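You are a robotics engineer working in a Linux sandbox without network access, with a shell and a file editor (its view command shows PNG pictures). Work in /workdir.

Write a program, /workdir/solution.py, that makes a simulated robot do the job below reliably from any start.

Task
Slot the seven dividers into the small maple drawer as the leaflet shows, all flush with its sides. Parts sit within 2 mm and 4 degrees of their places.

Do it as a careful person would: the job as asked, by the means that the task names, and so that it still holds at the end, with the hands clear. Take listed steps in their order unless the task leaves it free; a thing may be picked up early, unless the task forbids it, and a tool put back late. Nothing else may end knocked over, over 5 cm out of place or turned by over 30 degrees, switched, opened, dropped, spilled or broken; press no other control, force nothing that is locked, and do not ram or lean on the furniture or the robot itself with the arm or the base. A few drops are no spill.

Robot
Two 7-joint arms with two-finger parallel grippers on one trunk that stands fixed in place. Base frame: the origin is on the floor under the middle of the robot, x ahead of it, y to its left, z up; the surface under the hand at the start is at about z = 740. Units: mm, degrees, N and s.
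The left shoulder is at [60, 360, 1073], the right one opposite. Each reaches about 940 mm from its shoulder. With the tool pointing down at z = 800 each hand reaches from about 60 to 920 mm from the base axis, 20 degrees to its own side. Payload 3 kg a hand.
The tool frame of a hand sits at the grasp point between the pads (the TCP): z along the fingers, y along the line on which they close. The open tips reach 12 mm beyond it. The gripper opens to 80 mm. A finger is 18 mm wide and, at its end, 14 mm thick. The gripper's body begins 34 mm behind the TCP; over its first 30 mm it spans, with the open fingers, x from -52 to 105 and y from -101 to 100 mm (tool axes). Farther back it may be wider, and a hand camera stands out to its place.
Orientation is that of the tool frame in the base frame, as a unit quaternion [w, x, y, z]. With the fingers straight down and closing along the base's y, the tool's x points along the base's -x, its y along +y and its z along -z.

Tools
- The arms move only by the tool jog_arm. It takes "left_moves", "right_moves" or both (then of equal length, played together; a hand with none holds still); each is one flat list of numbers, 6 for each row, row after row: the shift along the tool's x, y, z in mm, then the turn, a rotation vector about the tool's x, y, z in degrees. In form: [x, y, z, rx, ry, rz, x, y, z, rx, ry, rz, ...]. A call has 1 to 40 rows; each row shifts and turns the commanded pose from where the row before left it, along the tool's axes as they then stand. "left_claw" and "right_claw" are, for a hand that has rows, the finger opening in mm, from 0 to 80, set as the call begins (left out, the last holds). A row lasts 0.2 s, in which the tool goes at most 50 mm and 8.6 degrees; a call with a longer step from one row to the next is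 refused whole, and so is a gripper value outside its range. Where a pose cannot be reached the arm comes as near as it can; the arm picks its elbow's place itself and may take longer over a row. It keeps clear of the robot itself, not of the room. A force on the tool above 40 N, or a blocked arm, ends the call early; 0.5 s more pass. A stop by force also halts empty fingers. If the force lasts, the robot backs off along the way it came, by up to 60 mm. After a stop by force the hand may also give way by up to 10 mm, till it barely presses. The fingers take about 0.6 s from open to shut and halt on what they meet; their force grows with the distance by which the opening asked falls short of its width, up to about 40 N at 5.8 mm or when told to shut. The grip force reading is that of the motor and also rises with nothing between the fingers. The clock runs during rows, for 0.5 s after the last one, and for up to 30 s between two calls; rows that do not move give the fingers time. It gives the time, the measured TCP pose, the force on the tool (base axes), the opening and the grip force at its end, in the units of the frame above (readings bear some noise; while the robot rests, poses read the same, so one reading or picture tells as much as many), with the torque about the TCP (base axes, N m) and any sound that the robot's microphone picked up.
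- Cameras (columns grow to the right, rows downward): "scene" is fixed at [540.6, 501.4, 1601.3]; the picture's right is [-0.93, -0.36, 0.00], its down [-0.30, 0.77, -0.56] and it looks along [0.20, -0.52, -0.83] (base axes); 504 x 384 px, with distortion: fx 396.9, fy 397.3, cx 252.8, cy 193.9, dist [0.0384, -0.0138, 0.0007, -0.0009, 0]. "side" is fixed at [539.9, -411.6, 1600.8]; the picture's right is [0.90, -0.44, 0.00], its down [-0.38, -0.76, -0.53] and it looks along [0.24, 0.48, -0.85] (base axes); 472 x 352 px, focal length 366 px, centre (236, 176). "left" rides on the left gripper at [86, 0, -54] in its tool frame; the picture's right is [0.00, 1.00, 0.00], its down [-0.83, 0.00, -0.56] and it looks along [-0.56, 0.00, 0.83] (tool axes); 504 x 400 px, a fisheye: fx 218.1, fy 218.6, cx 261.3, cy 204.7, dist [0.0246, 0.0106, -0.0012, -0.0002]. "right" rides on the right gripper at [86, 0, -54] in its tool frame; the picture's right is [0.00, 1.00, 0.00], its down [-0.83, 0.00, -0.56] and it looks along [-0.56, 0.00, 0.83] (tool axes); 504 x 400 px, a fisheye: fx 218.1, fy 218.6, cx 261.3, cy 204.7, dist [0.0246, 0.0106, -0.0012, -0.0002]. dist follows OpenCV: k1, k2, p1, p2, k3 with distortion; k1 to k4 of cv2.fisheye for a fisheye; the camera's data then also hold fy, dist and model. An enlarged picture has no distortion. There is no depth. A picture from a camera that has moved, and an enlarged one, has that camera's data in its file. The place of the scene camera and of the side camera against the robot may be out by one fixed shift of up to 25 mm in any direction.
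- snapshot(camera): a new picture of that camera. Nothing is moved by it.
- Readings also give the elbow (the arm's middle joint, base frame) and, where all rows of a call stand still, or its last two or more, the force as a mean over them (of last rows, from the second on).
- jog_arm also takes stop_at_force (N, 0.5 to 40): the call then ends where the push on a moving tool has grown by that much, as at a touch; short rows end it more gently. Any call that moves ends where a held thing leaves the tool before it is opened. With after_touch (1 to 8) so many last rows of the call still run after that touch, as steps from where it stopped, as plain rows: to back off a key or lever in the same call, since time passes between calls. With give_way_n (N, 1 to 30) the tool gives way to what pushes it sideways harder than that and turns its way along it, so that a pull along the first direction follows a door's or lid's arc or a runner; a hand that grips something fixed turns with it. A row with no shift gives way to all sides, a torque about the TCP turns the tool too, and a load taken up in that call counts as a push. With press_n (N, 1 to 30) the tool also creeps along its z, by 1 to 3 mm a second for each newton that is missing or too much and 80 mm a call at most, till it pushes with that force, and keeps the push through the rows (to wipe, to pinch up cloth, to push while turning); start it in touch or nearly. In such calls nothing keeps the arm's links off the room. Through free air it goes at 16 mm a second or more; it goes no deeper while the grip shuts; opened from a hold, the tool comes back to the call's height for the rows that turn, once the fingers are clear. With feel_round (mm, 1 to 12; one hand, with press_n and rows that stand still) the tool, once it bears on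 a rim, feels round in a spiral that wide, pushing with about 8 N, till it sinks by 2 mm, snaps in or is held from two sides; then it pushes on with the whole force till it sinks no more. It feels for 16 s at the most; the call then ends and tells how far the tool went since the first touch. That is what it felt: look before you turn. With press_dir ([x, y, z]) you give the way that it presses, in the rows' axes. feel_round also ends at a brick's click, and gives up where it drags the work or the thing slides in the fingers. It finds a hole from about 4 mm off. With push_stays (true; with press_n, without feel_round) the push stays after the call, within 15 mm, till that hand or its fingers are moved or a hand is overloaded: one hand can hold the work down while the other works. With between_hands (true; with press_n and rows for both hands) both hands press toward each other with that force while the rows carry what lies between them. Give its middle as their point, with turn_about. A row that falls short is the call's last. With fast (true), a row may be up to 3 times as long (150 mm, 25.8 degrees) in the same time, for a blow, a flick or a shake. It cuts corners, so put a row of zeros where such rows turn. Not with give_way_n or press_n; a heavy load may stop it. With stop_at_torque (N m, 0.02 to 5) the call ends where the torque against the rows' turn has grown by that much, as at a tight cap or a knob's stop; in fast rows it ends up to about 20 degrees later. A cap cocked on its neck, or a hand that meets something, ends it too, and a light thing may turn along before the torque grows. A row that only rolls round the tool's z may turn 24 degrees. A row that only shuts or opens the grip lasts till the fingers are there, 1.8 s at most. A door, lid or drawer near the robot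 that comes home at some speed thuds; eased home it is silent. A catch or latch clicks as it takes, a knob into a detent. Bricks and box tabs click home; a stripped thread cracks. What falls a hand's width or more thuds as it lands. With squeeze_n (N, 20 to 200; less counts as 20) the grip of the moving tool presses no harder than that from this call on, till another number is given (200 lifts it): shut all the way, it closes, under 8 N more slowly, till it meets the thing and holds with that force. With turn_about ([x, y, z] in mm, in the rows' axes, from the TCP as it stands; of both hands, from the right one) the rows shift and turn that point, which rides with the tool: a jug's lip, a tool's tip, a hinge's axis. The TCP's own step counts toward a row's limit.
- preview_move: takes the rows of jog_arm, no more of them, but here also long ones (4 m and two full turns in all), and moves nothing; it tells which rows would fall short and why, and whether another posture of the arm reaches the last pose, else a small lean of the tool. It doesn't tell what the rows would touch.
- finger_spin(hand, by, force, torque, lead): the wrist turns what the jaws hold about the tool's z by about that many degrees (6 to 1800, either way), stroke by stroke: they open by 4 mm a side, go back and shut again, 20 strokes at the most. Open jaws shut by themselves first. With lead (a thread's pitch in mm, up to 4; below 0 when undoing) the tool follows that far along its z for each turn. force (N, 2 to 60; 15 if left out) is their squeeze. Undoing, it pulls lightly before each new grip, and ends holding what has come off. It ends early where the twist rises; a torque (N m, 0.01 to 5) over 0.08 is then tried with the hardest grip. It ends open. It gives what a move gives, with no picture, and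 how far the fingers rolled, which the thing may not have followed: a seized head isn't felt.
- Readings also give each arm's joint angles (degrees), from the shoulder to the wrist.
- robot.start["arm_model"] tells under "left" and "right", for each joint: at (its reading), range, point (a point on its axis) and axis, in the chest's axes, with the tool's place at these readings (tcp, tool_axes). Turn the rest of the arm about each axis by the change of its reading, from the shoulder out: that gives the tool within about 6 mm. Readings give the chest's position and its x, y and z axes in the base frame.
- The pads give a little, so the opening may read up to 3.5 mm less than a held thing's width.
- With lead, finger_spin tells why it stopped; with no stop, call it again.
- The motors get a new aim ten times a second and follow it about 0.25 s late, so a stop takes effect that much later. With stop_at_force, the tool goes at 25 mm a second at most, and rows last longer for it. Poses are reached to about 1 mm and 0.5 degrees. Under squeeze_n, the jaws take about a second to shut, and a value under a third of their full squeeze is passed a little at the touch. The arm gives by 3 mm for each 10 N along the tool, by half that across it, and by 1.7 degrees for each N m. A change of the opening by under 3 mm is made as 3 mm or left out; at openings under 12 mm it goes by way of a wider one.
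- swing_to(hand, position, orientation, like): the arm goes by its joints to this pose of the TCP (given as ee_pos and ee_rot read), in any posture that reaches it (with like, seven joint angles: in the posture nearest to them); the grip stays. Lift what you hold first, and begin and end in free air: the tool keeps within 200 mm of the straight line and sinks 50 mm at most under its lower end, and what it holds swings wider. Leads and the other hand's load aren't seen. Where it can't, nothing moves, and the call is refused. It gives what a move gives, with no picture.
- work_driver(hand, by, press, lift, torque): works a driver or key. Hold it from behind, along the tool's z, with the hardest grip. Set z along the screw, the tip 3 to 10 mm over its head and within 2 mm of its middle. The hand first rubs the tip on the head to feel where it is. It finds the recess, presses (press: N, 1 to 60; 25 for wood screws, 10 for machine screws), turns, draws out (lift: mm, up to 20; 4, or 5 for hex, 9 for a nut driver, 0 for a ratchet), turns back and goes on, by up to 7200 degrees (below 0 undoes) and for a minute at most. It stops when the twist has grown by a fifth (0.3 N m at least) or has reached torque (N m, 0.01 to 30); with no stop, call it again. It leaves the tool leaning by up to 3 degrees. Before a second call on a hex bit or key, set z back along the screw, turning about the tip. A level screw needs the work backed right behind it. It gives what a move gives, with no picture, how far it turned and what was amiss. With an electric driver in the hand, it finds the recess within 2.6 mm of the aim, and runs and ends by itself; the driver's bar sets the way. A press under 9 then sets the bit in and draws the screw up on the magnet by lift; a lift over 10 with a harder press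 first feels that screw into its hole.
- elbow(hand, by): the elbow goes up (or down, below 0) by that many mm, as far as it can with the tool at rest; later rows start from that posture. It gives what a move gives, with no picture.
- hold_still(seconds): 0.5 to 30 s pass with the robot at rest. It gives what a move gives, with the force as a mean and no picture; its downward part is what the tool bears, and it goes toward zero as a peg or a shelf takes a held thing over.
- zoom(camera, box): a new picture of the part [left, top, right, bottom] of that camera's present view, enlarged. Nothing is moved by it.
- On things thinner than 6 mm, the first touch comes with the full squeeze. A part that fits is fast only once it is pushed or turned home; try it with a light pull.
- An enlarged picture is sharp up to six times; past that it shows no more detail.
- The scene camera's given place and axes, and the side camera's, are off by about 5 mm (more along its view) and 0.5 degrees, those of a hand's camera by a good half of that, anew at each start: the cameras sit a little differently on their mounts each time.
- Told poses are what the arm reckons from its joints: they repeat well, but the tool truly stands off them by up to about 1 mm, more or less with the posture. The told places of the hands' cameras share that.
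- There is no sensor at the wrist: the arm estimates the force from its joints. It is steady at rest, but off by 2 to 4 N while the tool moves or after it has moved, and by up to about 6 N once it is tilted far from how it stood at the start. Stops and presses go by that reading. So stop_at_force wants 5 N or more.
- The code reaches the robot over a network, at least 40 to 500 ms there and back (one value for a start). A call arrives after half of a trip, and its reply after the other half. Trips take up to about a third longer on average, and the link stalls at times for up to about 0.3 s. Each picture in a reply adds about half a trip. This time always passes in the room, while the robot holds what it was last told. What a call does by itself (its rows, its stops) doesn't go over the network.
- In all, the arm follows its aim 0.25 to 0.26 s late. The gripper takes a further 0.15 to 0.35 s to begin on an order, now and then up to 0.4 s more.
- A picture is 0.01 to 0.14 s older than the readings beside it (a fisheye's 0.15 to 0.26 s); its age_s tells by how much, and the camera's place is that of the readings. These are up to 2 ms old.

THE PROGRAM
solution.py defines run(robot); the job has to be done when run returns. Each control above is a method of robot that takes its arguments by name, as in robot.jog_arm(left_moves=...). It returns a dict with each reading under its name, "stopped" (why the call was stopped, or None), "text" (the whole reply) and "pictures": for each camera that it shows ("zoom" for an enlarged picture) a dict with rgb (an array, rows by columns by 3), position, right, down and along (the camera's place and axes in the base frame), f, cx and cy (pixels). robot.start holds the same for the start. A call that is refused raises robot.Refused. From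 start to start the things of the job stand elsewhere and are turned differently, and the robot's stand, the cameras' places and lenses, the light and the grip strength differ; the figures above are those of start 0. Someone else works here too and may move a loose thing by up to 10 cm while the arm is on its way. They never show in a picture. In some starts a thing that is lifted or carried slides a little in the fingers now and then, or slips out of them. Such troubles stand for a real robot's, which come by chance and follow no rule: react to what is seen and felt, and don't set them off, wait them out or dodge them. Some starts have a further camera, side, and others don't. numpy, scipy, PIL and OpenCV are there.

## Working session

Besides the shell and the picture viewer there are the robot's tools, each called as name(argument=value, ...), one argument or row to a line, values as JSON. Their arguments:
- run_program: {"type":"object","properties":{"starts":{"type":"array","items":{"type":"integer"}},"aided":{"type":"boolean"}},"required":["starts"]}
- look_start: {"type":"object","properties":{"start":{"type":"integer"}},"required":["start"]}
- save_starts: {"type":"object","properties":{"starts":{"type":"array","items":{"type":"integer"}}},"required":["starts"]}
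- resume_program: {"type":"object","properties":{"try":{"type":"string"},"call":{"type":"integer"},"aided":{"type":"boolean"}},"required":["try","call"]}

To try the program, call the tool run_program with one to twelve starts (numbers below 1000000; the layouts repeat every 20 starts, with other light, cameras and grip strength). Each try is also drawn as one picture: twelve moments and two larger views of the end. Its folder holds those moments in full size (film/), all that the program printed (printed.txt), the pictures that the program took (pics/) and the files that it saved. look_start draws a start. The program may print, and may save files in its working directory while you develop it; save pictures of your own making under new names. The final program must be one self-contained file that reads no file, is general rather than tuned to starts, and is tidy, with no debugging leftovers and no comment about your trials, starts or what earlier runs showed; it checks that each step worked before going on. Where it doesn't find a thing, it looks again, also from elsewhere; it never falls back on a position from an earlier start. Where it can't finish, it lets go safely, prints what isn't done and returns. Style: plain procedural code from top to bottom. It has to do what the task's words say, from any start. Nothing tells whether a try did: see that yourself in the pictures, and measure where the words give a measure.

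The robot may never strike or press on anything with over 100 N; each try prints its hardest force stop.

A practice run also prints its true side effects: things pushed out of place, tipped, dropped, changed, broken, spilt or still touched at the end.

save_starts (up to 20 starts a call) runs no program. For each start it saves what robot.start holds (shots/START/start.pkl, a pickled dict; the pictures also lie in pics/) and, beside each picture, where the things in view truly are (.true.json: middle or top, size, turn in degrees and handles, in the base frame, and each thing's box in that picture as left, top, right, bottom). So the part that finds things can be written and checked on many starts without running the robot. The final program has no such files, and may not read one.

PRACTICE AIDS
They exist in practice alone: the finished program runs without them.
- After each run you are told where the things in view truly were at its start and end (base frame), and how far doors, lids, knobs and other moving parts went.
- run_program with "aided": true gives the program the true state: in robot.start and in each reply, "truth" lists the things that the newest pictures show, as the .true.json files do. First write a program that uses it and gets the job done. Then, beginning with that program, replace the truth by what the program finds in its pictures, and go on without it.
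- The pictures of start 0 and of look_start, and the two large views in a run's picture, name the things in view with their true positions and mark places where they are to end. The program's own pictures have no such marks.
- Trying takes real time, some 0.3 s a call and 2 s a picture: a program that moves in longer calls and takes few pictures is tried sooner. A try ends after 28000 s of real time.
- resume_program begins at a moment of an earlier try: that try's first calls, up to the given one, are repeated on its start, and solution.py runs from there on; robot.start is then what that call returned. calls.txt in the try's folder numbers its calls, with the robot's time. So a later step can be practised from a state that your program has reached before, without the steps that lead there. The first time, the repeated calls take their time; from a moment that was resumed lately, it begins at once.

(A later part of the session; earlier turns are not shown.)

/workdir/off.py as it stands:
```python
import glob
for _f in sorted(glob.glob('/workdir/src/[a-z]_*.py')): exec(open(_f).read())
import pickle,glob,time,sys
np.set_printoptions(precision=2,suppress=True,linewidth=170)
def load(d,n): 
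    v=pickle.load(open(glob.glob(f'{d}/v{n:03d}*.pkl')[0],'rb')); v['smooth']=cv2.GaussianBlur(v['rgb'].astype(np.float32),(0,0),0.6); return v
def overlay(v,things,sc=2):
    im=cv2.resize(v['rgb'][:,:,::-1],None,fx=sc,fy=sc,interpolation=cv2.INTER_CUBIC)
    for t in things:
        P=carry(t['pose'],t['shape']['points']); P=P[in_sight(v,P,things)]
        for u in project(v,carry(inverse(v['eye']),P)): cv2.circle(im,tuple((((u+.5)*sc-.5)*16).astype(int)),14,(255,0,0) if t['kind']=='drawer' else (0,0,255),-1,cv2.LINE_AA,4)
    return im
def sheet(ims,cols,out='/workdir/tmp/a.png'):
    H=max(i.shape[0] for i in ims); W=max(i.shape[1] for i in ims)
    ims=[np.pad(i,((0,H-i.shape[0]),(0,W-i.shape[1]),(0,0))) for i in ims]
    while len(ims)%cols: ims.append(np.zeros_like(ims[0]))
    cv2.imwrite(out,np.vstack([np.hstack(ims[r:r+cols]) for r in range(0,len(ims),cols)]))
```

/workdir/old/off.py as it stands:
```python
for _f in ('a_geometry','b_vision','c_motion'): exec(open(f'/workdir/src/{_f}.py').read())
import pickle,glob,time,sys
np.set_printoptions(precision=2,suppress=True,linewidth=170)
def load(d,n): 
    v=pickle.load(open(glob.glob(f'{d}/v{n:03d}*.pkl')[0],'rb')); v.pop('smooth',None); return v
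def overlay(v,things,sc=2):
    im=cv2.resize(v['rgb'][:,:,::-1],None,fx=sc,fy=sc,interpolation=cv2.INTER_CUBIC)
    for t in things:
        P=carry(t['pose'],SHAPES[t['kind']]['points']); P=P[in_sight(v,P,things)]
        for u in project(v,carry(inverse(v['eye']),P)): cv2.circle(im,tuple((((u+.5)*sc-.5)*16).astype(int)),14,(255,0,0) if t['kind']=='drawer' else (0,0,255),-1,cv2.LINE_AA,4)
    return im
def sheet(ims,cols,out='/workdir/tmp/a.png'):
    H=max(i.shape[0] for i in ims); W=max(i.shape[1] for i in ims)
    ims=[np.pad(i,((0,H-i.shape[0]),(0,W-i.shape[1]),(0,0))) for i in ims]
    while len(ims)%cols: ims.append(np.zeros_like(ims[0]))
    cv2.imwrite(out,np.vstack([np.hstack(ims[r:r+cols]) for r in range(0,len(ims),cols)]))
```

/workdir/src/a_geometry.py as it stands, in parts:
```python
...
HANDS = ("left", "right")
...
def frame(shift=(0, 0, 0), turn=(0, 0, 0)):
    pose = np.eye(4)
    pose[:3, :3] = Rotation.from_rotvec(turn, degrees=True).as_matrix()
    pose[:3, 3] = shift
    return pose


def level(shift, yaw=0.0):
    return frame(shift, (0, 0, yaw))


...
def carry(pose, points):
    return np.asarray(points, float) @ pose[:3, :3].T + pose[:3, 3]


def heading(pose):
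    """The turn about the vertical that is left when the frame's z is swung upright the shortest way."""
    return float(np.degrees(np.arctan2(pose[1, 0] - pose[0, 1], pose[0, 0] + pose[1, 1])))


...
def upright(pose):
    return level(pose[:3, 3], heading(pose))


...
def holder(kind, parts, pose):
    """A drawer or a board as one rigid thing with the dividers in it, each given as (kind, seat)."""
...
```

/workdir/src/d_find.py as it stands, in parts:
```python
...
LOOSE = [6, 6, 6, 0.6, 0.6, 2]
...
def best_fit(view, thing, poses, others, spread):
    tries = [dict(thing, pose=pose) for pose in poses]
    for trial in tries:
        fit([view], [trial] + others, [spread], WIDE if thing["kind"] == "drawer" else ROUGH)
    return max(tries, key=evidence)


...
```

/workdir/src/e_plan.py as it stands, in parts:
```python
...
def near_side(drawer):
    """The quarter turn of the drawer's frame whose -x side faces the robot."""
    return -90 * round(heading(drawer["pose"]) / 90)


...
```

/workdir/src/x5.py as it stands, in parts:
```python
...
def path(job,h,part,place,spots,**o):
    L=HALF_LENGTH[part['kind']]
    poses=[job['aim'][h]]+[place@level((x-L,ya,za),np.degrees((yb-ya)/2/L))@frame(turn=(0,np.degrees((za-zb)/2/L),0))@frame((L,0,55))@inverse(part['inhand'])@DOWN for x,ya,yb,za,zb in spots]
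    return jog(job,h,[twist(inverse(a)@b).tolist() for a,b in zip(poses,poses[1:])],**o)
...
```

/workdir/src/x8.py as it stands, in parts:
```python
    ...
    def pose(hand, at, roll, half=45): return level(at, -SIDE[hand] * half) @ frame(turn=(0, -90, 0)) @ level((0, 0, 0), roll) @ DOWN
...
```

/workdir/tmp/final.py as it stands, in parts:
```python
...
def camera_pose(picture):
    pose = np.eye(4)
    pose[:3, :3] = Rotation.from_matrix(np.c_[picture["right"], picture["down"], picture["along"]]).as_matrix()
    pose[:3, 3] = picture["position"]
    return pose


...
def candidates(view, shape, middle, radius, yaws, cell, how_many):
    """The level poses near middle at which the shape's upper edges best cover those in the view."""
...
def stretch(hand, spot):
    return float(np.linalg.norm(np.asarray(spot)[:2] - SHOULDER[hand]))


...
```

run_program(
  starts=[100,101,102,103,104,105,106,107,108,109,110,111],
)

```text
start 100: the program ran to its end; ended at 501 s after 235 calls; force stops 0; side effects: none; picture: runs/019_start100/film.png
truly, at the start (base frame, mm): small maple drawer middle [800.0, 38.0, 782.0], turned -88.0 degrees; cross divider middle [783.0, 245.0, 773.0], turned -4.0 degrees; long divider middle [788.0, 300.0, 773.0], turned -4.0 degrees; long divider middle [795.0, -213.0, 773.0], turned -2.0 degrees; cross divider middle [797.0, -158.0, 773.0], turned -2.0 degrees; short divider middle [732.0, 359.0, 773.0], turned -4.0 degrees; short divider middle [733.0, -265.0, 773.0], turned -2.0 degrees; short divider middle [853.0, -270.0, 773.0], turned -2.0 degrees; right divider board middle [795.0, -213.0, 751.0], turned -92.0 degrees
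truly, at the end (base frame, mm): small maple drawer middle [786.0, 37.0, 782.0], turned -88.0 degrees; cross divider middle [858.0, 39.0, 775.0], turned -88.0 degrees; long divider middle [806.0, 83.0, 775.0], turned 2.0 degrees; long divider middle [809.0, -7.0, 775.0], turned 2.0 degrees; cross divider middle [756.0, 36.0, 775.0], turned 92.0 degrees; short divider middle [805.0, 120.0, 775.0], turned -88.0 degrees; short divider middle [896.0, 40.0, 775.0], turned 2.0 degrees; short divider middle [810.0, -44.0, 775.0], turned 92.0 degrees
All seven dividers are in.

start 101: the program ran to its end; ended at 474 s after 236 calls; force stops 0; side effects: none; picture: runs/019_start101/film.png
truly, at the start (base frame, mm): small maple drawer middle [587.0, -71.0, 782.0], turned -91.0 degrees; cross divider middle [569.0, 157.0, 773.0], turned -10.0 degrees; long divider middle [578.0, 211.0, 773.0], turned -10.0 degrees; long divider middle [595.0, -315.0, 773.0], turned 0.0 degrees; cross divider middle [595.0, -260.0, 773.0], turned 0.0 degrees; short divider middle [529.0, 275.0, 773.0], turned -10.0 degrees; short divider middle [535.0, -370.0, 773.0], turned 0.0 degrees; short divider middle [655.0, -370.0, 773.0], turned 0.0 degrees; left divider board middle [578.0, 211.0, 751.0], turned -100.0 degrees; right divider board middle [595.0, -315.0, 751.0], turned -90.0 degrees; drawer leaflet middle [861.0, -96.0, 873.0], turned -89.0 degrees
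truly, at the end (base frame, mm): small maple drawer middle [585.0, -71.0, 782.0], turned -91.0 degrees; cross divider middle [658.0, -73.0, 775.0], turned -91.0 degrees; long divider middle [607.0, -27.0, 775.0], turned -1.0 degrees; long divider middle [606.0, -117.0, 776.0], turned -1.0 degrees; cross divider middle [556.0, -71.0, 776.0], turned 89.0 degrees; short divider middle [608.0, 11.0, 775.0], turned -90.0 degrees; short divider middle [695.0, -73.0, 775.0], turned -1.0 degrees; short divider middle [606.0, -154.0, 775.0], turned 89.0 degrees; right divider board middle [595.0, -315.0, 751.0], turned -90.0 degrees; left divider board middle [578.0, 211.0, 751.0], turned -100.0 degrees
All seven dividers are in.

start 102: the program ran to its end; ended at 461 s after 232 calls; force stops 0; side effects: none; picture: runs/019_start102/film.png
truly, at the start (base frame, mm): small maple drawer middle [681.0, -29.0, 782.0], turned -90.0 degrees; cross divider middle [695.0, 160.0, 773.0], turned 0.0 degrees; long divider middle [695.0, 215.0, 773.0], turned 0.0 degrees; long divider middle [685.0, -288.0, 773.0], turned -2.0 degrees; cross divider middle [687.0, -233.0, 773.0], turned -2.0 degrees; short divider middle [635.0, 270.0, 773.0], turned 0.0 degrees; short divider middle [623.0, -341.0, 773.0], turned -2.0 degrees; short divider middle [743.0, -346.0, 773.0], turned -2.0 degrees; left divider board middle [695.0, 215.0, 751.0], turned -90.0 degrees; right divider board middle [685.0, -288.0, 751.0], turned -92.0 degrees; drawer leaflet middle [960.0, -88.0, 873.0], turned -94.0 degrees
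truly, at the end (base frame, mm): small maple drawer middle [665.0, -30.0, 782.0], turned -90.0 degrees; cross divider middle [737.0, -30.0, 775.0], turned -90.0 degrees; long divider middle [686.0, 15.0, 775.0], turned 0.0 degrees; long divider middle [686.0, -75.0, 775.0], turned 0.0 degrees; cross divider middle [635.0, -30.0, 775.0], turned 90.0 degrees; short divider middle [686.0, 52.0, 775.0], turned -90.0 degrees; short divider middle [774.0, -29.0, 775.0], turned 0.0 degrees; short divider middle [686.0, -112.0, 775.0], turned 90.0 degrees; right divider board middle [685.0, -288.0, 751.0], turned -92.0 degrees
All seven dividers are in.

start 103: the program ran to its end; ended at 472 s after 233 calls; force stops 0; side effects: none; picture: runs/019_start103/film.png
truly, at the start (base frame, mm): small maple drawer middle [734.0, 67.0, 782.0], turned -91.0 degrees; cross divider middle [742.0, 261.0, 773.0], turned -1.0 degrees; long divider middle [743.0, 316.0, 773.0], turned -1.0 degrees; long divider middle [736.0, -216.0, 773.0], turned -5.0 degrees; cross divider middle [741.0, -161.0, 773.0], turned -5.0 degrees; short divider middle [684.0, 372.0, 773.0], turned -1.0 degrees; short divider middle [671.0, -265.0, 773.0], turned -5.0 degrees; short divider middle [791.0, -277.0, 773.0], turned -5.0 degrees; left divider board middle [743.0, 316.0, 751.0], turned -91.0 degrees; right divider board middle [736.0, -216.0, 751.0], turned -95.0 degrees
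truly, at the end (base frame, mm): small maple drawer middle [717.0, 65.0, 782.0], turned -92.0 degrees; cross divider middle [789.0, 63.0, 775.0], turned -92.0 degrees; long divider middle [739.0, 110.0, 775.0], turned -2.0 degrees; long divider middle [737.0, 20.0, 775.0], turned -2.0 degrees; cross divider middle [687.0, 66.0, 775.0], turned 88.0 degrees; short divider middle [740.0, 147.0, 775.0], turned -92.0 degrees; short divider middle [827.0, 62.0, 775.0], turned -2.0 degrees; short divider middle [736.0, -17.0, 775.0], turned 88.0 degrees; left divider board middle [743.0, 316.0, 751.0], turned -91.0 degrees
All seven dividers are in.

start 104: the program ran to its end; ended at 536 s after 217 calls; force stops 0; side effects: none; picture: runs/019_start104/film.png
truly, at the start (base frame, mm): small maple drawer middle [591.0, 137.0, 782.0], turned -86.0 degrees; cross divider middle [595.0, 369.0, 773.0], turned 6.0 degrees; long divider middle [590.0, 424.0, 773.0], turned 6.0 degrees; long divider middle [595.0, -123.0, 773.0], turned -5.0 degrees; cross divider middle [600.0, -68.0, 773.0], turned -5.0 degrees; short divider middle [524.0, 472.0, 773.0], turned 6.0 degrees; short divider middle [531.0, -173.0, 773.0], turned -5.0 degrees; short divider middle [650.0, -183.0, 773.0], turned -5.0 degrees; right divider board middle [595.0, -123.0, 751.0], turned -95.0 degrees; left divider board middle [590.0, 424.0, 751.0], turned -84.0 degrees
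truly, at the end (base frame, mm): small maple drawer middle [589.0, 136.0, 782.0], turned -86.0 degrees; cross divider middle [661.0, 141.0, 775.0], turned -86.0 degrees; long divider middle [607.0, 182.0, 775.0], turned 4.0 degrees; long divider middle [613.0, 93.0, 775.0], turned 4.0 degrees; cross divider middle [559.0, 134.0, 775.0], turned -86.0 degrees; short divider middle [698.0, 143.0, 775.0], turned 4.0 degrees; short divider middle [605.0, 220.0, 775.0], turned -86.0 degrees; short divider middle [616.0, 55.0, 775.0], turned 94.0 degrees; left divider board middle [590.0, 424.0, 751.0], turned -84.0 degrees
All seven dividers are in.

start 105: the program ran to its end; ended at 461 s after 235 calls; force stops 0; side effects: none; picture: runs/019_start105/film.png
truly, at the start (base frame, mm): small maple drawer middle [698.0, 51.0, 782.0], turned -87.0 degrees; cross divider middle [694.0, 259.0, 773.0], turned -1.0 degrees; long divider middle [694.0, 314.0, 773.0], turned -1.0 degrees; long divider middle [688.0, -209.0, 773.0], turned -3.0 degrees; cross divider middle [691.0, -154.0, 773.0], turned -3.0 degrees; short divider middle [635.0, 369.0, 773.0], turned -1.0 degrees; short divider middle [625.0, -260.0, 773.0], turned -3.0 degrees; short divider middle [745.0, -267.0, 773.0], turned -3.0 degrees; right divider board middle [688.0, -209.0, 751.0], turned -93.0 degrees; left divider board middle [694.0, 314.0, 751.0], turned -91.0 degrees
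truly, at the end (base frame, mm): small maple drawer middle [681.0, 48.0, 782.0], turned -86.0 degrees; cross divider middle [753.0, 52.0, 775.0], turned -86.0 degrees; long divider middle [700.0, 94.0, 775.0], turned 4.0 degrees; long divider middle [705.0, 4.0, 775.0], turned 4.0 degrees; cross divider middle [652.0, 46.0, 775.0], turned 94.0 degrees; short divider middle [697.0, 132.0, 775.0], turned -87.0 degrees; short divider middle [790.0, 55.0, 775.0], turned 4.0 degrees; short divider middle [708.0, -33.0, 775.0], turned 93.0 degrees; left divider board middle [694.0, 314.0, 751.0], turned -91.0 degrees
All seven dividers are in.

start 106: the program ran to its end; ended at 530 s after 233 calls; force stops 0; side effects: none; picture: runs/019_start106/film.png
truly, at the start (base frame, mm): small maple drawer middle [737.0, 89.0, 782.0], turned -94.0 degrees; cross divider middle [728.0, 318.0, 773.0], turned 1.0 degrees; long divider middle [727.0, 373.0, 773.0], turned 1.0 degrees; long divider middle [745.0, -165.0, 773.0], turned 0.0 degrees; cross divider middle [745.0, -110.0, 773.0], turned 0.0 degrees; short divider middle [666.0, 427.0, 773.0], turned 1.0 degrees; short divider middle [685.0, -220.0, 773.0], turned 0.0 degrees; short divider middle [805.0, -220.0, 773.0], turned 0.0 degrees; left divider board middle [727.0, 373.0, 751.0], turned -89.0 degrees; right divider board middle [745.0, -165.0, 751.0], turned -90.0 degrees
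truly, at the end (base frame, mm): small maple drawer middle [721.0, 91.0, 782.0], turned -93.0 degrees; cross divider middle [793.0, 86.0, 775.0], turned -93.0 degrees; long divider middle [744.0, 134.0, 775.0], turned -3.0 degrees; long divider middle [740.0, 44.0, 775.0], turned -3.0 degrees; cross divider middle [691.0, 92.0, 775.0], turned 87.0 degrees; short divider middle [747.0, 172.0, 775.0], turned -93.0 degrees; short divider middle [831.0, 85.0, 775.0], turned -3.0 degrees; short divider middle [737.0, 8.0, 775.0], turned 87.0 degrees; left divider board middle [727.0, 373.0, 751.0], turned -89.0 degrees
All seven dividers are in.

start 107: the program ran to its end; ended at 507 s after 243 calls; force stops 0; side effects: none; picture: runs/019_start107/film.png
truly, at the start (base frame, mm): small maple drawer middle [681.0, 166.0, 782.0], turned -94.0 degrees; cross divider middle [695.0, 360.0, 773.0], turned 0.0 degrees; long divider middle [695.0, 415.0, 773.0], turned 0.0 degrees; long divider middle [696.0, -115.0, 773.0], turned -3.0 degrees; cross divider middle [699.0, -61.0, 773.0], turned -3.0 degrees; short divider middle [635.0, 470.0, 773.0], turned 0.0 degrees; short divider middle [634.0, -167.0, 773.0], turned -3.0 degrees; short divider middle [754.0, -173.0, 773.0], turned -3.0 degrees; right divider board middle [696.0, -115.0, 751.0], turned -93.0 degrees; left divider board middle [695.0, 415.0, 751.0], turned -90.0 degrees
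truly, at the end (base frame, mm): small maple drawer middle [665.0, 166.0, 782.0], turned -94.0 degrees; cross divider middle [737.0, 161.0, 775.0], turned -94.0 degrees; long divider middle [689.0, 209.0, 775.0], turned -4.0 degrees; long divider middle [683.0, 120.0, 775.0], turned -4.0 degrees; cross divider middle [635.0, 168.0, 775.0], turned -94.0 degrees; short divider middle [773.0, 158.0, 775.0], turned -4.0 degrees; short divider middle [692.0, 247.0, 775.0], turned -94.0 degrees; short divider middle [680.0, 82.0, 775.0], turned 85.0 degrees; left divider board middle [695.0, 415.0, 751.0], turned -90.0 degrees
All seven dividers are in.

start 108: the program ran to its end; ended at 688 s after 332 calls; force stops 0; side effects: none; picture: runs/019_start108/film.png
truly, at the start (base frame, mm): small maple drawer middle [751.0, -41.0, 782.0], turned -177.0 degrees; cross divider middle [795.0, 160.0, 773.0], turned 0.0 degrees; long divider middle [795.0, 215.0, 773.0], turned 0.0 degrees; long divider middle [781.0, -307.0, 773.0], turned 0.0 degrees; cross divider middle [782.0, -252.0, 773.0], turned 0.0 degrees; short divider middle [735.0, 270.0, 773.0], turned 0.0 degrees; short divider middle [721.0, -361.0, 773.0], turned 0.0 degrees; short divider middle [841.0, -362.0, 773.0], turned 0.0 degrees; left divider board middle [795.0, 215.0, 751.0], turned -90.0 degrees; right divider board middle [781.0, -307.0, 751.0], turned -90.0 degrees
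truly, at the end (base frame, mm): small maple drawer middle [802.0, -28.0, 782.0], turned 174.0 degrees; cross divider middle [794.0, -100.0, 775.0], turned -6.0 degrees; long divider middle [755.0, -45.0, 775.0], turned -96.0 degrees; long divider middle [844.0, -54.0, 775.0], turned -96.0 degrees; cross divider middle [805.0, 1.0, 775.0], turned -6.0 degrees; short divider middle [718.0, -41.0, 775.0], turned -6.0 degrees; short divider middle [881.0, -58.0, 775.0], turned -6.0 degrees; short divider middle [790.0, -137.0, 775.0], turned 84.0 degrees
All seven dividers are in.

start 109: the program ran to its end; ended at 490 s after 235 calls; force stops 0; side effects: none; picture: runs/019_start109/film.png
truly, at the start (base frame, mm): small maple drawer middle [688.0, 45.0, 782.0], turned -98.0 degrees; cross divider middle [694.0, 264.0, 773.0], turned 0.0 degrees; long divider middle [693.0, 319.0, 773.0], turned 0.0 degrees; long divider middle [693.0, -220.0, 773.0], turned 2.0 degrees; cross divider middle [691.0, -165.0, 773.0], turned 2.0 degrees; short divider middle [633.0, 374.0, 773.0], turned 0.0 degrees; short divider middle [635.0, -277.0, 773.0], turned 2.0 degrees; short divider middle [755.0, -273.0, 773.0], turned 2.0 degrees; right divider board middle [693.0, -220.0, 751.0], turned -88.0 degrees; left divider board middle [693.0, 319.0, 751.0], turned -90.0 degrees
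truly, at the end (base frame, mm): small maple drawer middle [674.0, 46.0, 782.0], turned -99.0 degrees; cross divider middle [746.0, 35.0, 775.0], turned -99.0 degrees; long divider middle [703.0, 87.0, 775.0], turned -9.0 degrees; long divider middle [689.0, -2.0, 775.0], turned -9.0 degrees; cross divider middle [645.0, 51.0, 775.0], turned 81.0 degrees; short divider middle [708.0, 124.0, 775.0], turned -98.0 degrees; short divider middle [783.0, 30.0, 775.0], turned -9.0 degrees; short divider middle [683.0, -38.0, 775.0], turned 81.0 degrees; left divider board middle [693.0, 319.0, 751.0], turned -90.0 degrees
All seven dividers are in.

start 110: the program ran to its end; ended at 739 s after 358 calls; force stops 0; side effects: none; picture: runs/019_start110/film.png
truly, at the start (base frame, mm): small maple drawer middle [757.0, 58.0, 782.0], turned -90.0 degrees; cross divider middle [736.0, 254.0, 773.0], turned 4.0 degrees; long divider middle [733.0, 309.0, 773.0], turned 4.0 degrees; long divider middle [725.0, -187.0, 773.0], turned 0.0 degrees; cross divider middle [726.0, -132.0, 773.0], turned 0.0 degrees; short divider middle [669.0, 360.0, 773.0], turned 4.0 degrees; short divider middle [665.0, -242.0, 773.0], turned 0.0 degrees; short divider middle [785.0, -243.0, 773.0], turned 0.0 degrees; left divider board middle [733.0, 309.0, 751.0], turned -86.0 degrees; right divider board middle [725.0, -187.0, 751.0], turned -90.0 degrees
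truly, at the end (base frame, mm): small maple drawer middle [739.0, 54.0, 782.0], turned -91.0 degrees; cross divider middle [811.0, 53.0, 775.0], turned -91.0 degrees; long divider middle [761.0, 99.0, 775.0], turned -1.0 degrees; long divider middle [759.0, 9.0, 775.0], turned -1.0 degrees; cross divider middle [709.0, 55.0, 775.0], turned 89.0 degrees; short divider middle [762.0, 137.0, 775.0], turned -91.0 degrees; short divider middle [848.0, 52.0, 775.0], turned -1.0 degrees; short divider middle [759.0, -28.0, 775.0], turned 89.0 degrees; left divider board middle [733.0, 309.0, 751.0], turned -86.0 degrees
All seven dividers are in.

start 111: the program ran to its end; ended at 484 s after 235 calls; force stops 0; side effects: none; picture: runs/019_start111/film.png
truly, at the start (base frame, mm): small maple drawer middle [690.0, 32.0, 782.0], turned -87.0 degrees; cross divider middle [678.0, 234.0, 773.0], turned 1.0 degrees; long divider middle [677.0, 289.0, 773.0], turned 1.0 degrees; long divider middle [695.0, -215.0, 773.0], turned 0.0 degrees; cross divider middle [695.0, -160.0, 773.0], turned 0.0 degrees; short divider middle [616.0, 343.0, 773.0], turned 1.0 degrees; short divider middle [635.0, -270.0, 773.0], turned 0.0 degrees; short divider middle [755.0, -270.0, 773.0], turned 0.0 degrees; left divider board middle [677.0, 289.0, 751.0], turned -89.0 degrees; right divider board middle [695.0, -215.0, 751.0], turned -90.0 degrees
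truly, at the end (base frame, mm): small maple drawer middle [673.0, 29.0, 782.0], turned -87.0 degrees; cross divider middle [745.0, 32.0, 775.0], turned -87.0 degrees; long divider middle [692.0, 75.0, 775.0], turned 3.0 degrees; long divider middle [696.0, -16.0, 775.0], turned 3.0 degrees; cross divider middle [643.0, 27.0, 775.0], turned 93.0 degrees; short divider middle [691.0, 112.0, 775.0], turned -87.0 degrees; short divider middle [783.0, 34.0, 775.0], turned 2.0 degrees; short divider middle [698.0, -52.0, 775.0], turned 93.0 degrees; left divider board middle [677.0, 289.0, 751.0], turned -89.0 degrees
All seven dividers are in.
```

View /workdir/runs/019_start108/film.png

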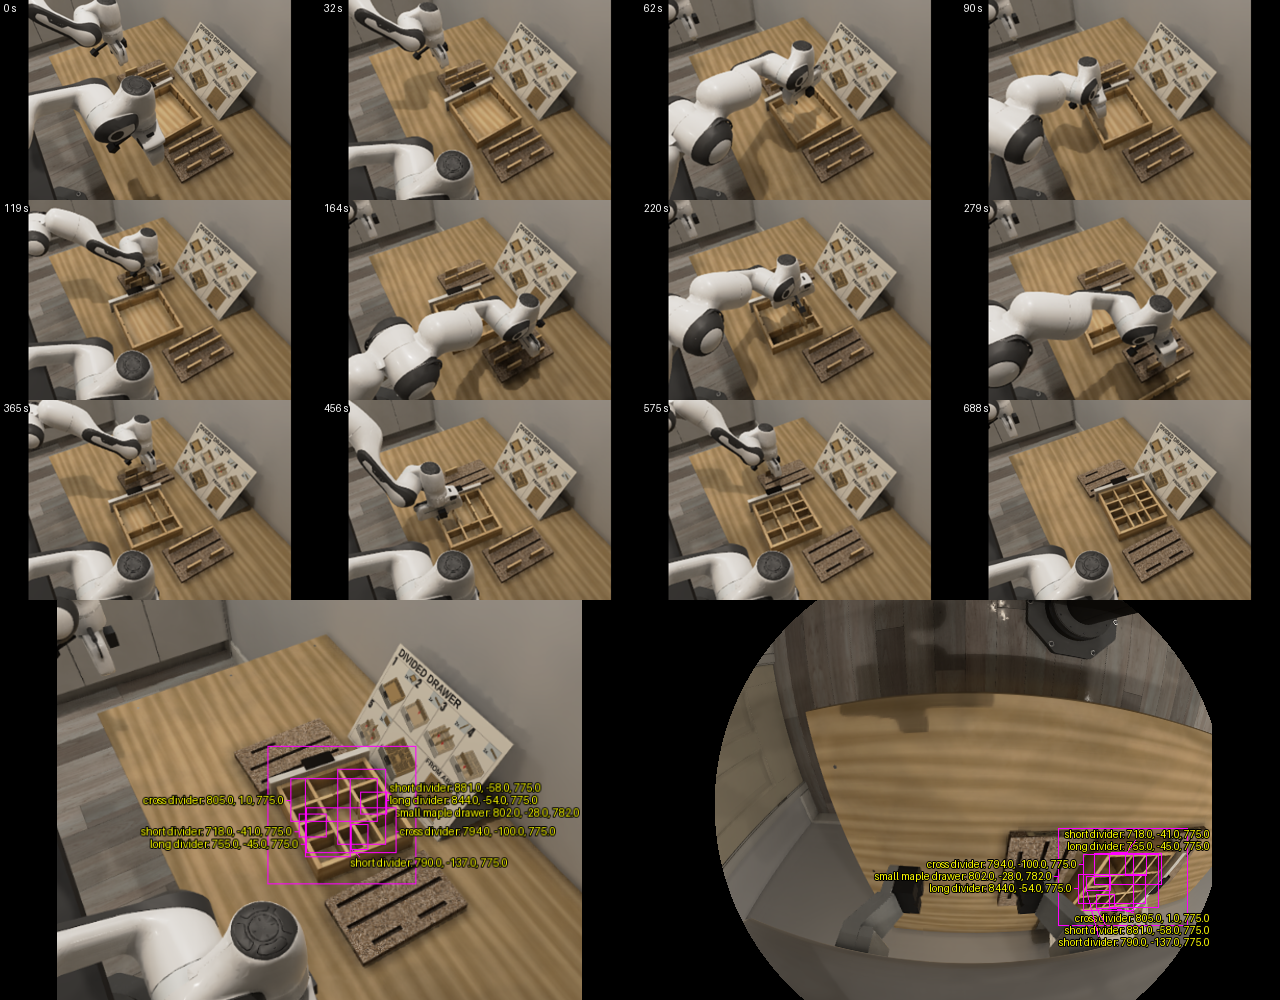

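View /workdir/runs/019_start110/film.png

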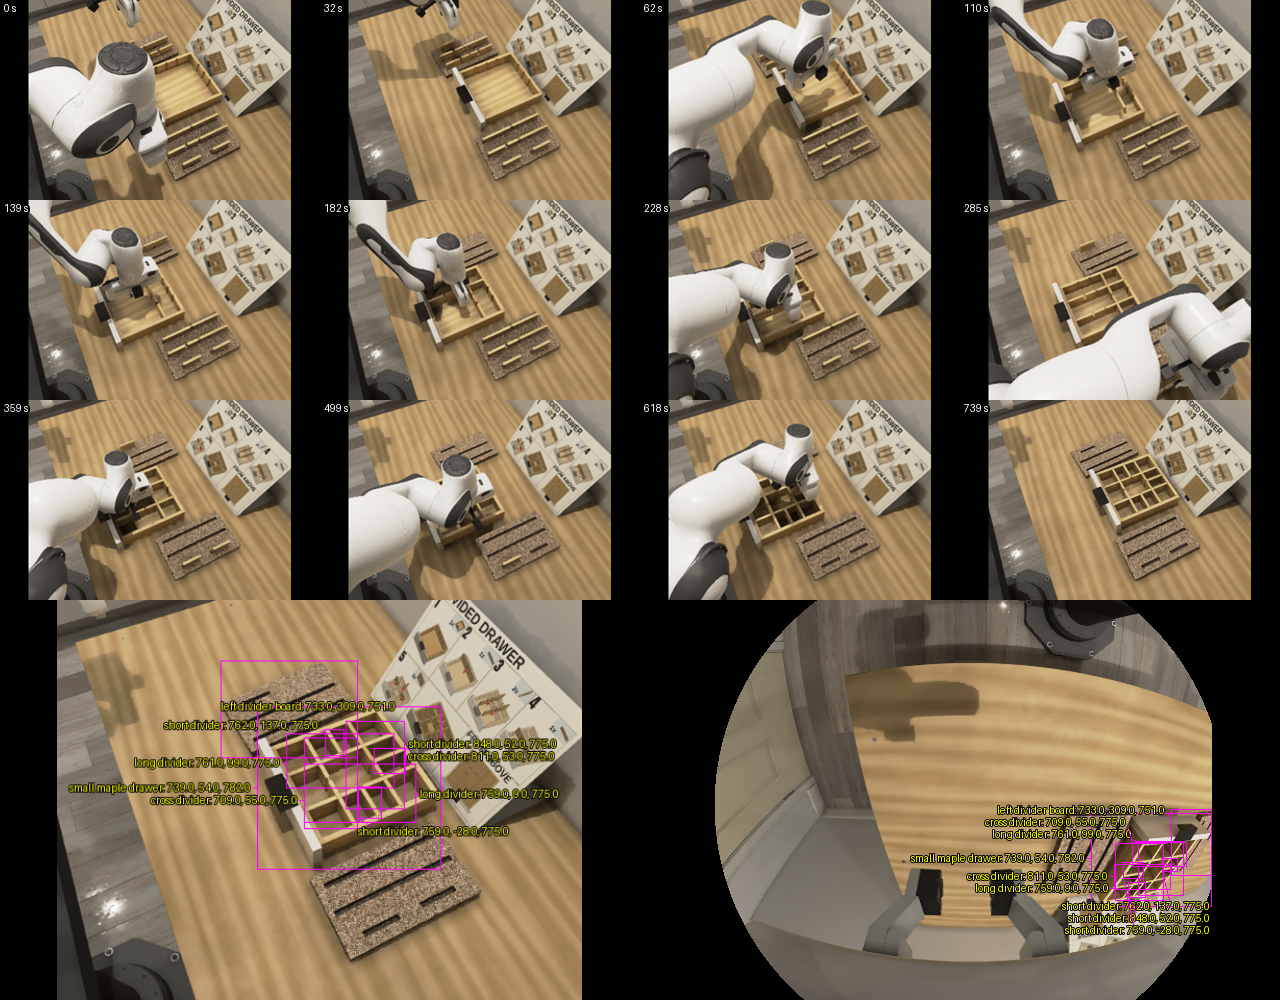

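```bash
cd /workdir && cmp solution.py tmp/final.py && ls runs/019_start108 && head -c 1500 runs/019_start108/calls.txt && cat runs/019_start108/printed.txt
```

```text
calls.txt
film
film.png
pics
printed.txt
solution.py
1 2.4 s jog_arm
2 4.0 s jog_arm
3 4.2 s snapshot
4 10.9 s jog_arm
5 11.0 s snapshot
6 15.4 s jog_arm
7 15.6 s snapshot
8 20.6 s jog_arm
9 20.7 s snapshot
10 27.0 s jog_arm
11 27.2 s snapshot
12 32.0 s jog_arm
13 32.1 s snapshot
14 36.1 s jog_arm
15 39.2 s jog_arm
16 39.3 s snapshot
17 45.4 s jog_arm
18 45.6 s snapshot
19 50.1 s jog_arm
20 50.2 s snapshot
21 55.2 s jog_arm
22 55.4 s snapshot
23 61.6 s jog_arm
24 61.8 s snapshot
25 66.5 s jog_arm
26 66.7 s snapshot
27 71.0 s jog_arm
28 71.2 s snapshot
29 74.5 s jog_arm
30 74.6 s snapshot
31 75.8 s jog_arm
32 78.7 s jog_arm
33 84.5 s jog_arm
34 85.6 s jog_arm
35 87.6 s jog_arm
36 87.8 s snapshot
37 90.2 s jog_arm
38 90.3 s snapshot
39 91.5 s jog_arm
40 94.4 s jog_arm
41 97.8 s jog_arm
42 98.9 s jog_arm
43 100.9 s jog_arm
44 101.0 s snapshot
45 105.7 s jog_arm
46 110.3 s jog_arm
47 110.5 s snapshot
48 110.8 s zoom
49 111.9 s jog_arm
50 114.6 s jog_arm
51 115.8 s jog_arm
52 116.8 s jog_arm
53 118.7 s jog_arm
54 123.1 s jog_arm
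55 123.3 s snapshot
56 123.7 s zoom
57 131.4 s jog_arm
58 131.6 s snapshot
59 131.9 s zoom
60 137.7 s jog_arm
61 137.8 s snapshot
62 138.2 s zoom
63 144.3 s jog_arm
64 144.4 s snapshot
65 144.7 s zoom
66 146.3 s jog_arm
67 147.3 s jog_arm
68 149.0 s jog_arm
69 151.8 s jog_arm
70 152.0 s snapshot
71 152.3 s zoom
72 157.6 s jog_arm
73 164.2 s jog_arm
74 164.3 s snapshot
75 164.6 s zoom
76 165.8 s jog_arm
77 168.4 s jog_arm
78 169.7 s jog_arm
79 170.7 s jog_arm
80 172.6 s jog_arm
81 178.2 s jog_arm
82 178.4 s sAll seven dividers are in.
```

```bash
cd /workdir && ls runs/019_start108/film; ls runs/019_start108/pics | head -30; ls runs/019_start108/pics | wc -l; cat runs/019_start108/pics/$(ls runs/019_start108/pics | grep json | sed -n 6p); echo; grep -c . runs/019_start108/calls.txt; sed -n 150,200p runs/019_start108/calls.txt | tr '\n' ';'; echo; tail -30 runs/019_start108/calls.txt | tr '\n' ';'
```

```text
00_0s.png
01_32s.png
02_62s.png
03_90s.png
04_119s.png
05_164s.png
06_220s.png
07_279s.png
08_365s.png
09_456s.png
10_575s.png
11_688s.png
000_left.json
000_left.png
000_right.json
000_right.png
000_scene.json
000_scene.png
000_side.json
000_side.png
003_left.json
003_left.png
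006_left.json
006_left.png
008_left.json
008_left.png
011_left.json
011_left.png
014_left.json
014_left.png
016_left.json
016_left.png
021_right.json
021_right.png
024_right.json
024_right.png
026_right.json
026_right.png
029_right.json
029_right.png
032_right.json
032_right.png
300
{"position": [557.3, -20.2, 923.3], "right": [0.0016, 1.0, 0.0014], "down": [0.4357, -0.0019, 0.9001], "along": [0.9001, -0.0008, -0.4357], "f": 218.1, "cx": 261.3, "cy": 204.7, "fy": 218.6, "dist": [0.0246, 0.0106, -0.0012, -0.0002], "model": "fisheye", "age_s": 0.187}
332
150 329.9 s snapshot;151 330.2 s zoom;152 336.0 s jog_arm;153 336.2 s snapshot;154 336.5 s zoom;155 345.7 s jog_arm;156 347.1 s jog_arm;157 347.2 s snapshot;158 347.6 s zoom;159 349.5 s jog_arm;160 350.6 s jog_arm;161 352.2 s jog_arm;162 355.0 s jog_arm;163 355.2 s snapshot;164 355.5 s zoom;165 360.4 s jog_arm;166 364.9 s jog_arm;167 365.0 s snapshot;168 365.3 s zoom;169 366.4 s jog_arm;170 369.1 s jog_arm;171 370.3 s jog_arm;172 371.3 s jog_arm;173 373.2 s jog_arm;174 378.6 s jog_arm;175 378.8 s snapshot;176 379.2 s zoom;177 387.2 s jog_arm;178 387.4 s snapshot;179 387.7 s zoom;180 393.5 s jog_arm;181 393.6 s snapshot;182 394.0 s zoom;183 397.0 s jog_arm;184 399.2 s jog_arm;185 399.4 s snapshot;186 399.7 s zoom;187 407.8 s jog_arm;188 408.0 s snapshot;189 408.3 s zoom;190 414.1 s jog_arm;191 414.3 s snapshot;192 414.6 s zoom;193 417.0 s jog_arm;194 417.1 s snapshot;195 417.5 s zoom;196 420.9 s jog_arm;197 423.3 s jog_arm;198 423.6 s snapshot;199 423.9 s zoom;200 431.8 s jog_arm;
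303 624.5 s jog_arm;304 625.5 s jog_arm;305 627.3 s jog_arm;306 632.6 s jog_arm;307 632.7 s snapshot;308 633.1 s zoom;309 640.5 s jog_arm;310 640.6 s snapshot;311 641.0 s zoom;312 646.7 s jog_arm;313 646.8 s snapshot;314 647.1 s zoom;315 653.2 s jog_arm;316 653.6 s snapshot;317 653.9 s zoom;318 655.7 s jog_arm;319 656.8 s jog_arm;320 658.4 s jog_arm;321 661.3 s jog_arm;322 661.6 s snapshot;323 661.9 s zoom;324 666.9 s jog_arm;325 667.0 s snapshot;326 668.3 s jog_arm;327 671.1 s jog_arm;328 678.4 s jog_arm;329 679.6 s jog_arm;330 681.7 s jog_arm;331 681.8 s snapshot;332 687.7 s jog_arm;
```

```bash
cd /workdir && cat > t_trace.py <<'E'
from off import *
import json, os
from PIL import Image
d = sys.argv[1]; pose = level([float(a) for a in sys.argv[2:5]], float(sys.argv[5]))
D = holder('drawer', [], pose); job = {'holders': [D]}
lo, hi = (int(sys.argv[6]), int(sys.argv[7])) if len(sys.argv) > 6 else (0, 9999)
for f in sorted(glob.glob(d + '/pics/*.json')):
    n = os.path.basename(f)
    if not ('left' in n or 'right' in n) or not lo <= int(n[:3]) <= hi: continue
    v = json.load(open(f))
    if v.get('model') != 'fisheye': continue
    v['rgb'] = np.array(Image.open(f[:-4] + 'png').convert('RGB')); v['smooth'] = cv2.GaussianBlur(v['rgb'].astype(np.float32), (0, 0), .6)
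    v['eye'] = camera_pose(v); v['grippers'] = []
    last = upright(D['pose'])
    g = candidates(v, D['shape'], last[:3, 3], 170, heading(last) + np.arange(-20, 21, 2.), 2.5, 3)
    b = best_fit(v, D, [last] + g, [], LOOSE)
    ok = b['match'] > .45 and b['seen'] > 150
    if ok: D['pose'] = level((*b['pose'][:2, 3], pose[2, 3]), heading(b['pose']))
    print(n, 'cam', np.round(v['position']), round(b['match'], 2), b['seen'], (b['pose'][:3, 3].round(1), round(heading(b['pose']), 1)) if ok else '-')
E
python t_trace.py runs/019_start108 752 -62 803 -87 0 75; python - <<'E'
from PIL import Image
import glob
fs=sorted(glob.glob('/workdir/runs/019_start108/film/*.png'))
ims=[Image.open(fs[i]) for i in (0,1,2,3,4,11)]
w,h=ims[0].size
s=Image.new('RGB',(3*w,2*h))
for i,im in enumerate(ims): s.paste(im,((i%3)*w,(i//3)*h))
s.save('/workdir/tmp/a.png'); print(s.size)
E
```

```text
000_left.json cam [ 553.  181. 1061.] 0.61 1013 (array([748.9, -57.4, 801.5]), -87.0)
000_right.json cam [ 430. -323. 1144.] 0.72 1054 (array([750.2, -63.1, 802.6]), -87.3)
003_left.json cam [ 514.  200. 1094.] 0.73 1013 (array([750. , -60.6, 799.4]), -87.0)
006_left.json cam [557. -20. 923.] 0.57 1139 (array([751. , -59.8, 800.1]), -87.1)
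008_left.json cam [ 608.   34. 1032.] 0.69 1130 (array([748. , -60. , 800.9]), -86.9)
011_left.json cam [707. 113. 994.] 0.75 1073 (array([751.9, -57.8, 799.5]), -86.9)
014_left.json cam [ 681. -108.  994.] 0.73 1125 (array([750.8, -64.4, 799.8]), -86.9)
016_left.json cam [ 566.  209. 1014.] 0.74 951 (array([750.9, -61.3, 798.8]), -86.7)
021_right.json cam [ 514. -200. 1092.] 0.78 1018 (array([750.4, -63.4, 801.7]), -87.3)
024_right.json cam [ 557. -103.  925.] 0.82 1088 (array([750.7, -63.8, 801.2]), -87.4)
026_right.json cam [ 651. -131. 1034.] 0.74 1205 (array([750.7, -63.1, 802.1]), -87.3)
029_right.json cam [ 708. -237.  996.] 0.81 1116 (array([751.1, -63.3, 801.4]), -87.4)
032_right.json cam [708.   0. 995.] 0.86 1062 (array([750.4, -62.2, 801.5]), -87.4)
034_right.json cam [ 565. -333. 1012.] 0.72 935 (array([751.5, -61.6, 800.9]), -87.3)
037_right.json cam [567. -46. 923.] 0.72 1119 (array([819. , -49.3, 801.3]), -92.6)
040_right.json cam [638. -15. 923.] 0.77 1137 (array([818.9, -49.4, 801.4]), -92.4)
047_right.json cam [527. -21. 953.] 0.76 1143 (array([711. , -51.7, 801.4]), -93.6)
050_right.json cam [531. -14. 923.] 0.74 1137 (array([710.9, -51.5, 801.8]), -93.6)
057_right.json cam [479. -11. 953.] 0.75 1143 (array([662.3, -50. , 801.5]), -94.8)
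061_left.json cam [709. 162. 903.] 0.77 283 (array([663.2, -49. , 800.3]), -94.2)
071_left.json cam [573. -83. 930.] 0.76 1045 (array([660.9, -46.4, 799.6]), -94.4)
075_left.json cam [573. -83. 899.] 0.75 929 (array([660.9, -46.6, 800. ]), -94.4)
(1920, 800)
```

View /workdir/tmp/a.png

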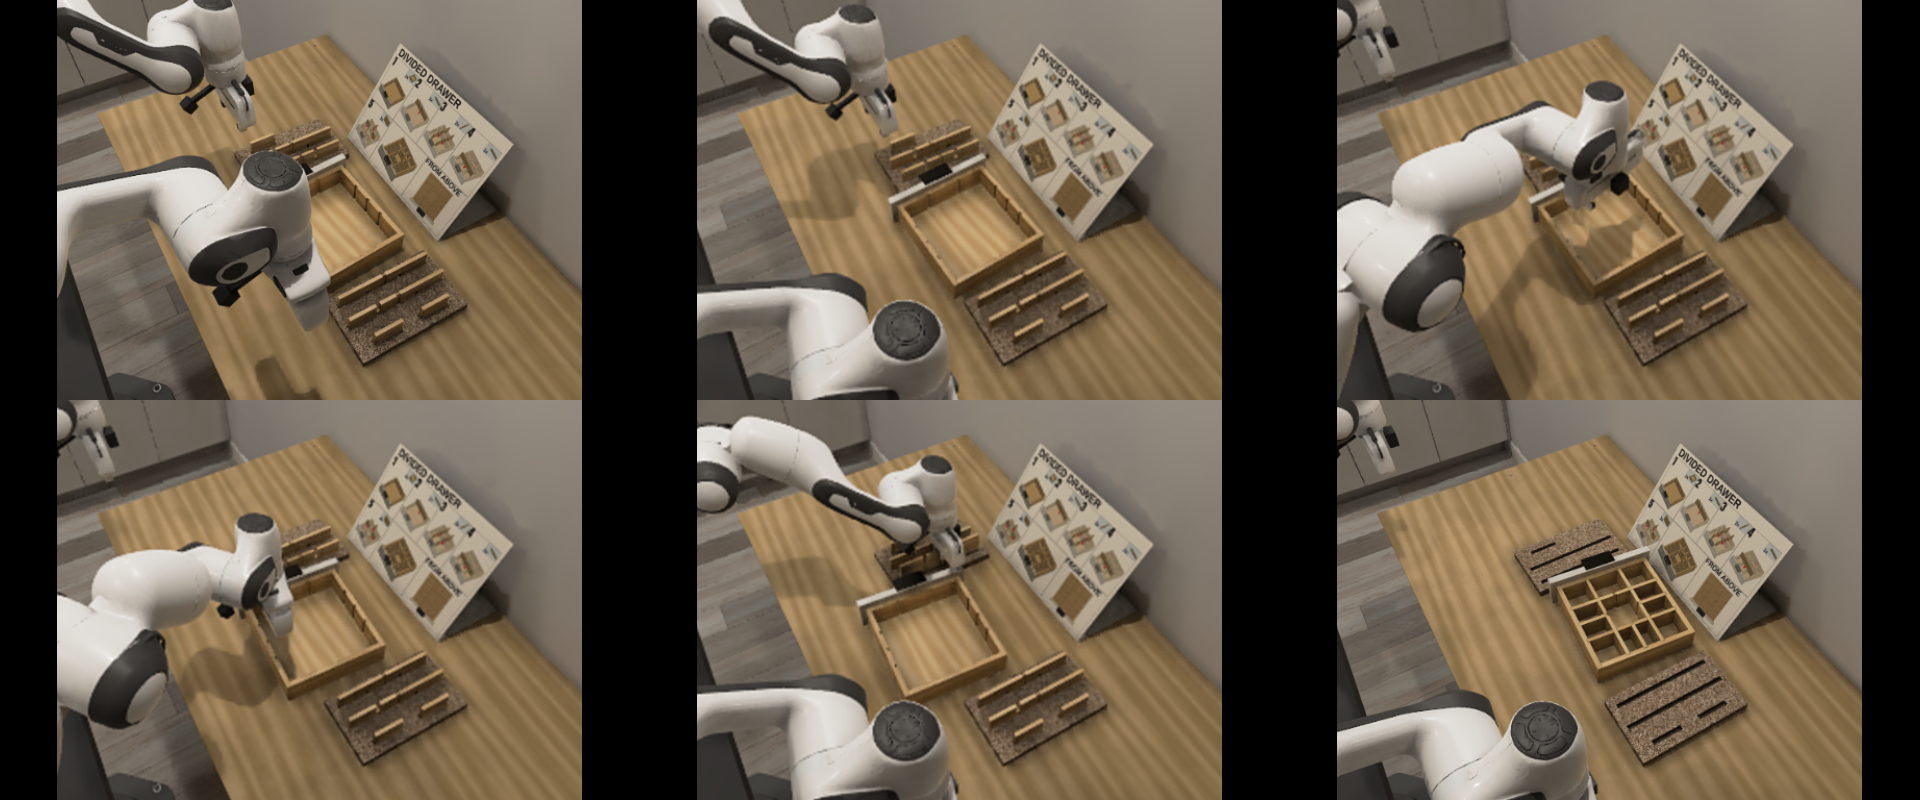

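```bash
cd /workdir && ls shots | tr '\n' ' '; echo; cat src/xr.py; cat > t_far.py <<'E'
from off import *
import json
for s in range(20):
    fs = glob.glob(f'shots/{s}/pics/*.true.json') + glob.glob(f'shots/{s}/*.true.json'); T = {}
    for f in fs:
        j = json.load(open(f))
        for t in (j if isinstance(j, list) else j.get('things', [])): T[t['name']] = t
    d = T.get('small maple drawer')
    if s == 0: print(d)
    if not d: print(s, None); continue
    mid = np.array(d['middle']); yaw = [v for k, v in d.items() if 'turn' in k][0] + 90
    P = level(mid, yaw) @ frame((21.5, 0, 0)); D = {'pose': P}
    turn = near_side(D) % 360; c = {0: (-103, 0), 90: (-25, -97), 180: (103, 0), 270: (-25, 97)}[turn]
    p = carry(P, (*c, 0)); L = T.get('drawer leaflet')
    print(s, P[:2, 3].round(), yaw, 'stretch', [round(min(stretch(h, p + (dx, 0, 0)) for h in HANDS)) for dx in (0, 70, 100)], 'leaflet dx', L and round(L['middle'][0] - P[0, 3]))
E
python t_far.py
```

```text
0 1 10 11 12 13 14 15 16 17 18 19 2 3 4 5 6 7 8 9 
def resume_job(robot):
    job={"robot":robot,"reply":robot.start,"table":740}
    job["mount"]={'left':frame((86.5,-.7,-54.7),(-26.85594,-26.78093,87.03945)),'right':frame((85.8,0,-53.4),(-26.8075,-26.81185,87.05902))}
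    job["lens_fix"]={'left':frame((-3.11079,2.03399,6.80729),(-.2879,-.19996,.02123)),'right':frame((.26422,-.31789,-.51517),(-.39493,-.04915,-.17791))}
    job['drawer']={'kind':'drawer','pose':frame((624.59,-10.31,803.94),(-0.06,-0.14,1.4))}
    job['aim']={h:tool_pose(job,h) for h in HANDS}
    return job
def gaps(place,part):
    rel=inverse(place)@part['pose']; L=HALF_LENGTH[part['kind']]
    e=carry(rel,[[-L,0,-55],[L,0,-55]]); return f"x {e[:,0].mean():.2f} y {e[0,1]:.2f} {e[1,1]:.2f} z {e[0,2]:.2f} {e[1,2]:.2f} roll {twist(rel)[3]:.2f}"
{'name': 'small maple drawer', 'centre': [800.0, 38.0, 782.0], 'size': [280.0, 307.0, 84.0], 'yaw': -88.0, 'tilt': 0, 'foot_top_z': [740.0, 824.0], 'box': [95, 185, 235, 293]}Traceback (most recent call last):
  File "/workdir/t_far.py", line 11, in <module>
    mid = np.array(d['middle']); yaw = [v for k, v in d.items() if 'turn' in k][0] + 90
                   ~^^^^^^^^^^
KeyError: 'middle'
```

```bash
cd /workdir && for s in 018_start80 018_start84 018_start92 018_start94 016_start24 016_start25 016_start27; do echo "== $s $(ls runs/$s | grep '^F' | tr '\n' ' ')"; grep -B3 -E 'choice None' runs/$s/printed.txt | cut -c1-220; done
```

```text
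== 018_start80 F072.pkl 
!! search t=369.9 v67 call 162 left short last [622.17 148.61 918.34  -1.42  -7.62 -76.71]
   find_fallen (np.float64(0.75), 306) [('drawer', np.float64(0.75), 7045), ('left board', np.float64(0.77), 2051), ('right board', np.float64(0.85), 1595)]
   found True t=391.5 v72 call 173 [ 637.75  179.42  743.33  -26.91 -141.58   87.35] seated False rel seat [-63.98  28.71 -59.6  -71.04 109.24 -67.66]
   choice None
== 018_start84 F019.pkl 
!! search t=87.2 v14 call 39 left cross up last [626.9  255.35 919.17  -2.42  -2.57 139.84]
   find_fallen (np.float64(0.76), 1027) [('drawer', np.float64(0.79), 4536), ('left board', np.float64(0.8), 2576), ('right board', np.float64(0.76), 1420)]
   found True t=104.5 v19 call 50 [606.87 336.61 744.81 -88.46  -3.59   3.69] seated False rel seat [197.99  43.18 -58.35 -68.63  67.61 -69.33]
   choice None
== 018_start92 F033.pkl F076.pkl 
!! search t=458.7 v71 call 185 right short last [624.13 -30.22 918.63   2.    -7.65  82.66]
   find_fallen (np.float64(0.82), 311) [('drawer', np.float64(0.83), 7256), ('left board', np.float64(0.87), 1518), ('right board', np.float64(0.85), 2427)]
   found True t=481.4 v76 call 196 [537.36 -59.9  757.04 -90.21 -10.26 -25.65] seated False rel seat [-54.11  92.88 -45.93 -81.11  68.75 -95.27]
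   choice None
== 018_start94 F082.pkl 
!! search t=385.4 v77 call 186 right short last [ 668.77 -102.67  919.7     2.21   -6.81   75.99]
   find_fallen (np.float64(0.8), 333) [('drawer', np.float64(0.8), 6576), ('left board', np.float64(0.9), 1578), ('right board', np.float64(0.84), 2496)]
   found True t=404.9 v82 call 197 [ 732.99 -101.06  742.44 -128.49   -1.17    0.88] seated False rel seat [ -47.81 -102.65  -60.29  -94.1    99.55  -47.66]
   choice None
== 016_start24 F055.pkl F098.pkl 
!! search t=492.7 v93 call 241 left short last [ 702.81  149.99  888.65   -9.35   -7.91 -175.33]
   find_fallen (np.float64(0.83), 201) [('drawer', np.float64(0.73), 7160), ('left board', np.float64(0.81), 1208), ('right board', np.float64(0.83), 1213)]
   found True t=510.3 v98 call 252 [695.63 175.34 769.44 -85.96 -26.09 -19.49] seated False rel seat [   0.67  -31.68  -34.27   29.51 -110.2   111.8 ]
   choice None
== 016_start25 F019.pkl F072.pkl F093.pkl 
== 016_start27 F045.pkl F062.pkl 
!! search t=307.4 v57 call 153 left cross down last [661.82  18.5  918.86  -2.41  -1.64 145.53]
   find_fallen (np.float64(0.73), 954) [('drawer', np.float64(0.75), 6101), ('left board', np.float64(0.81), 984), ('right board', np.float64(0.78), 2629)]
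   found True t=325.0 v62 call 164 [720.23  24.83 743.35   3.36 127.68 123.45] seated False rel seat [-136.6  -132.23  -59.43   70.28   71.59   68.83]
   choice None
```

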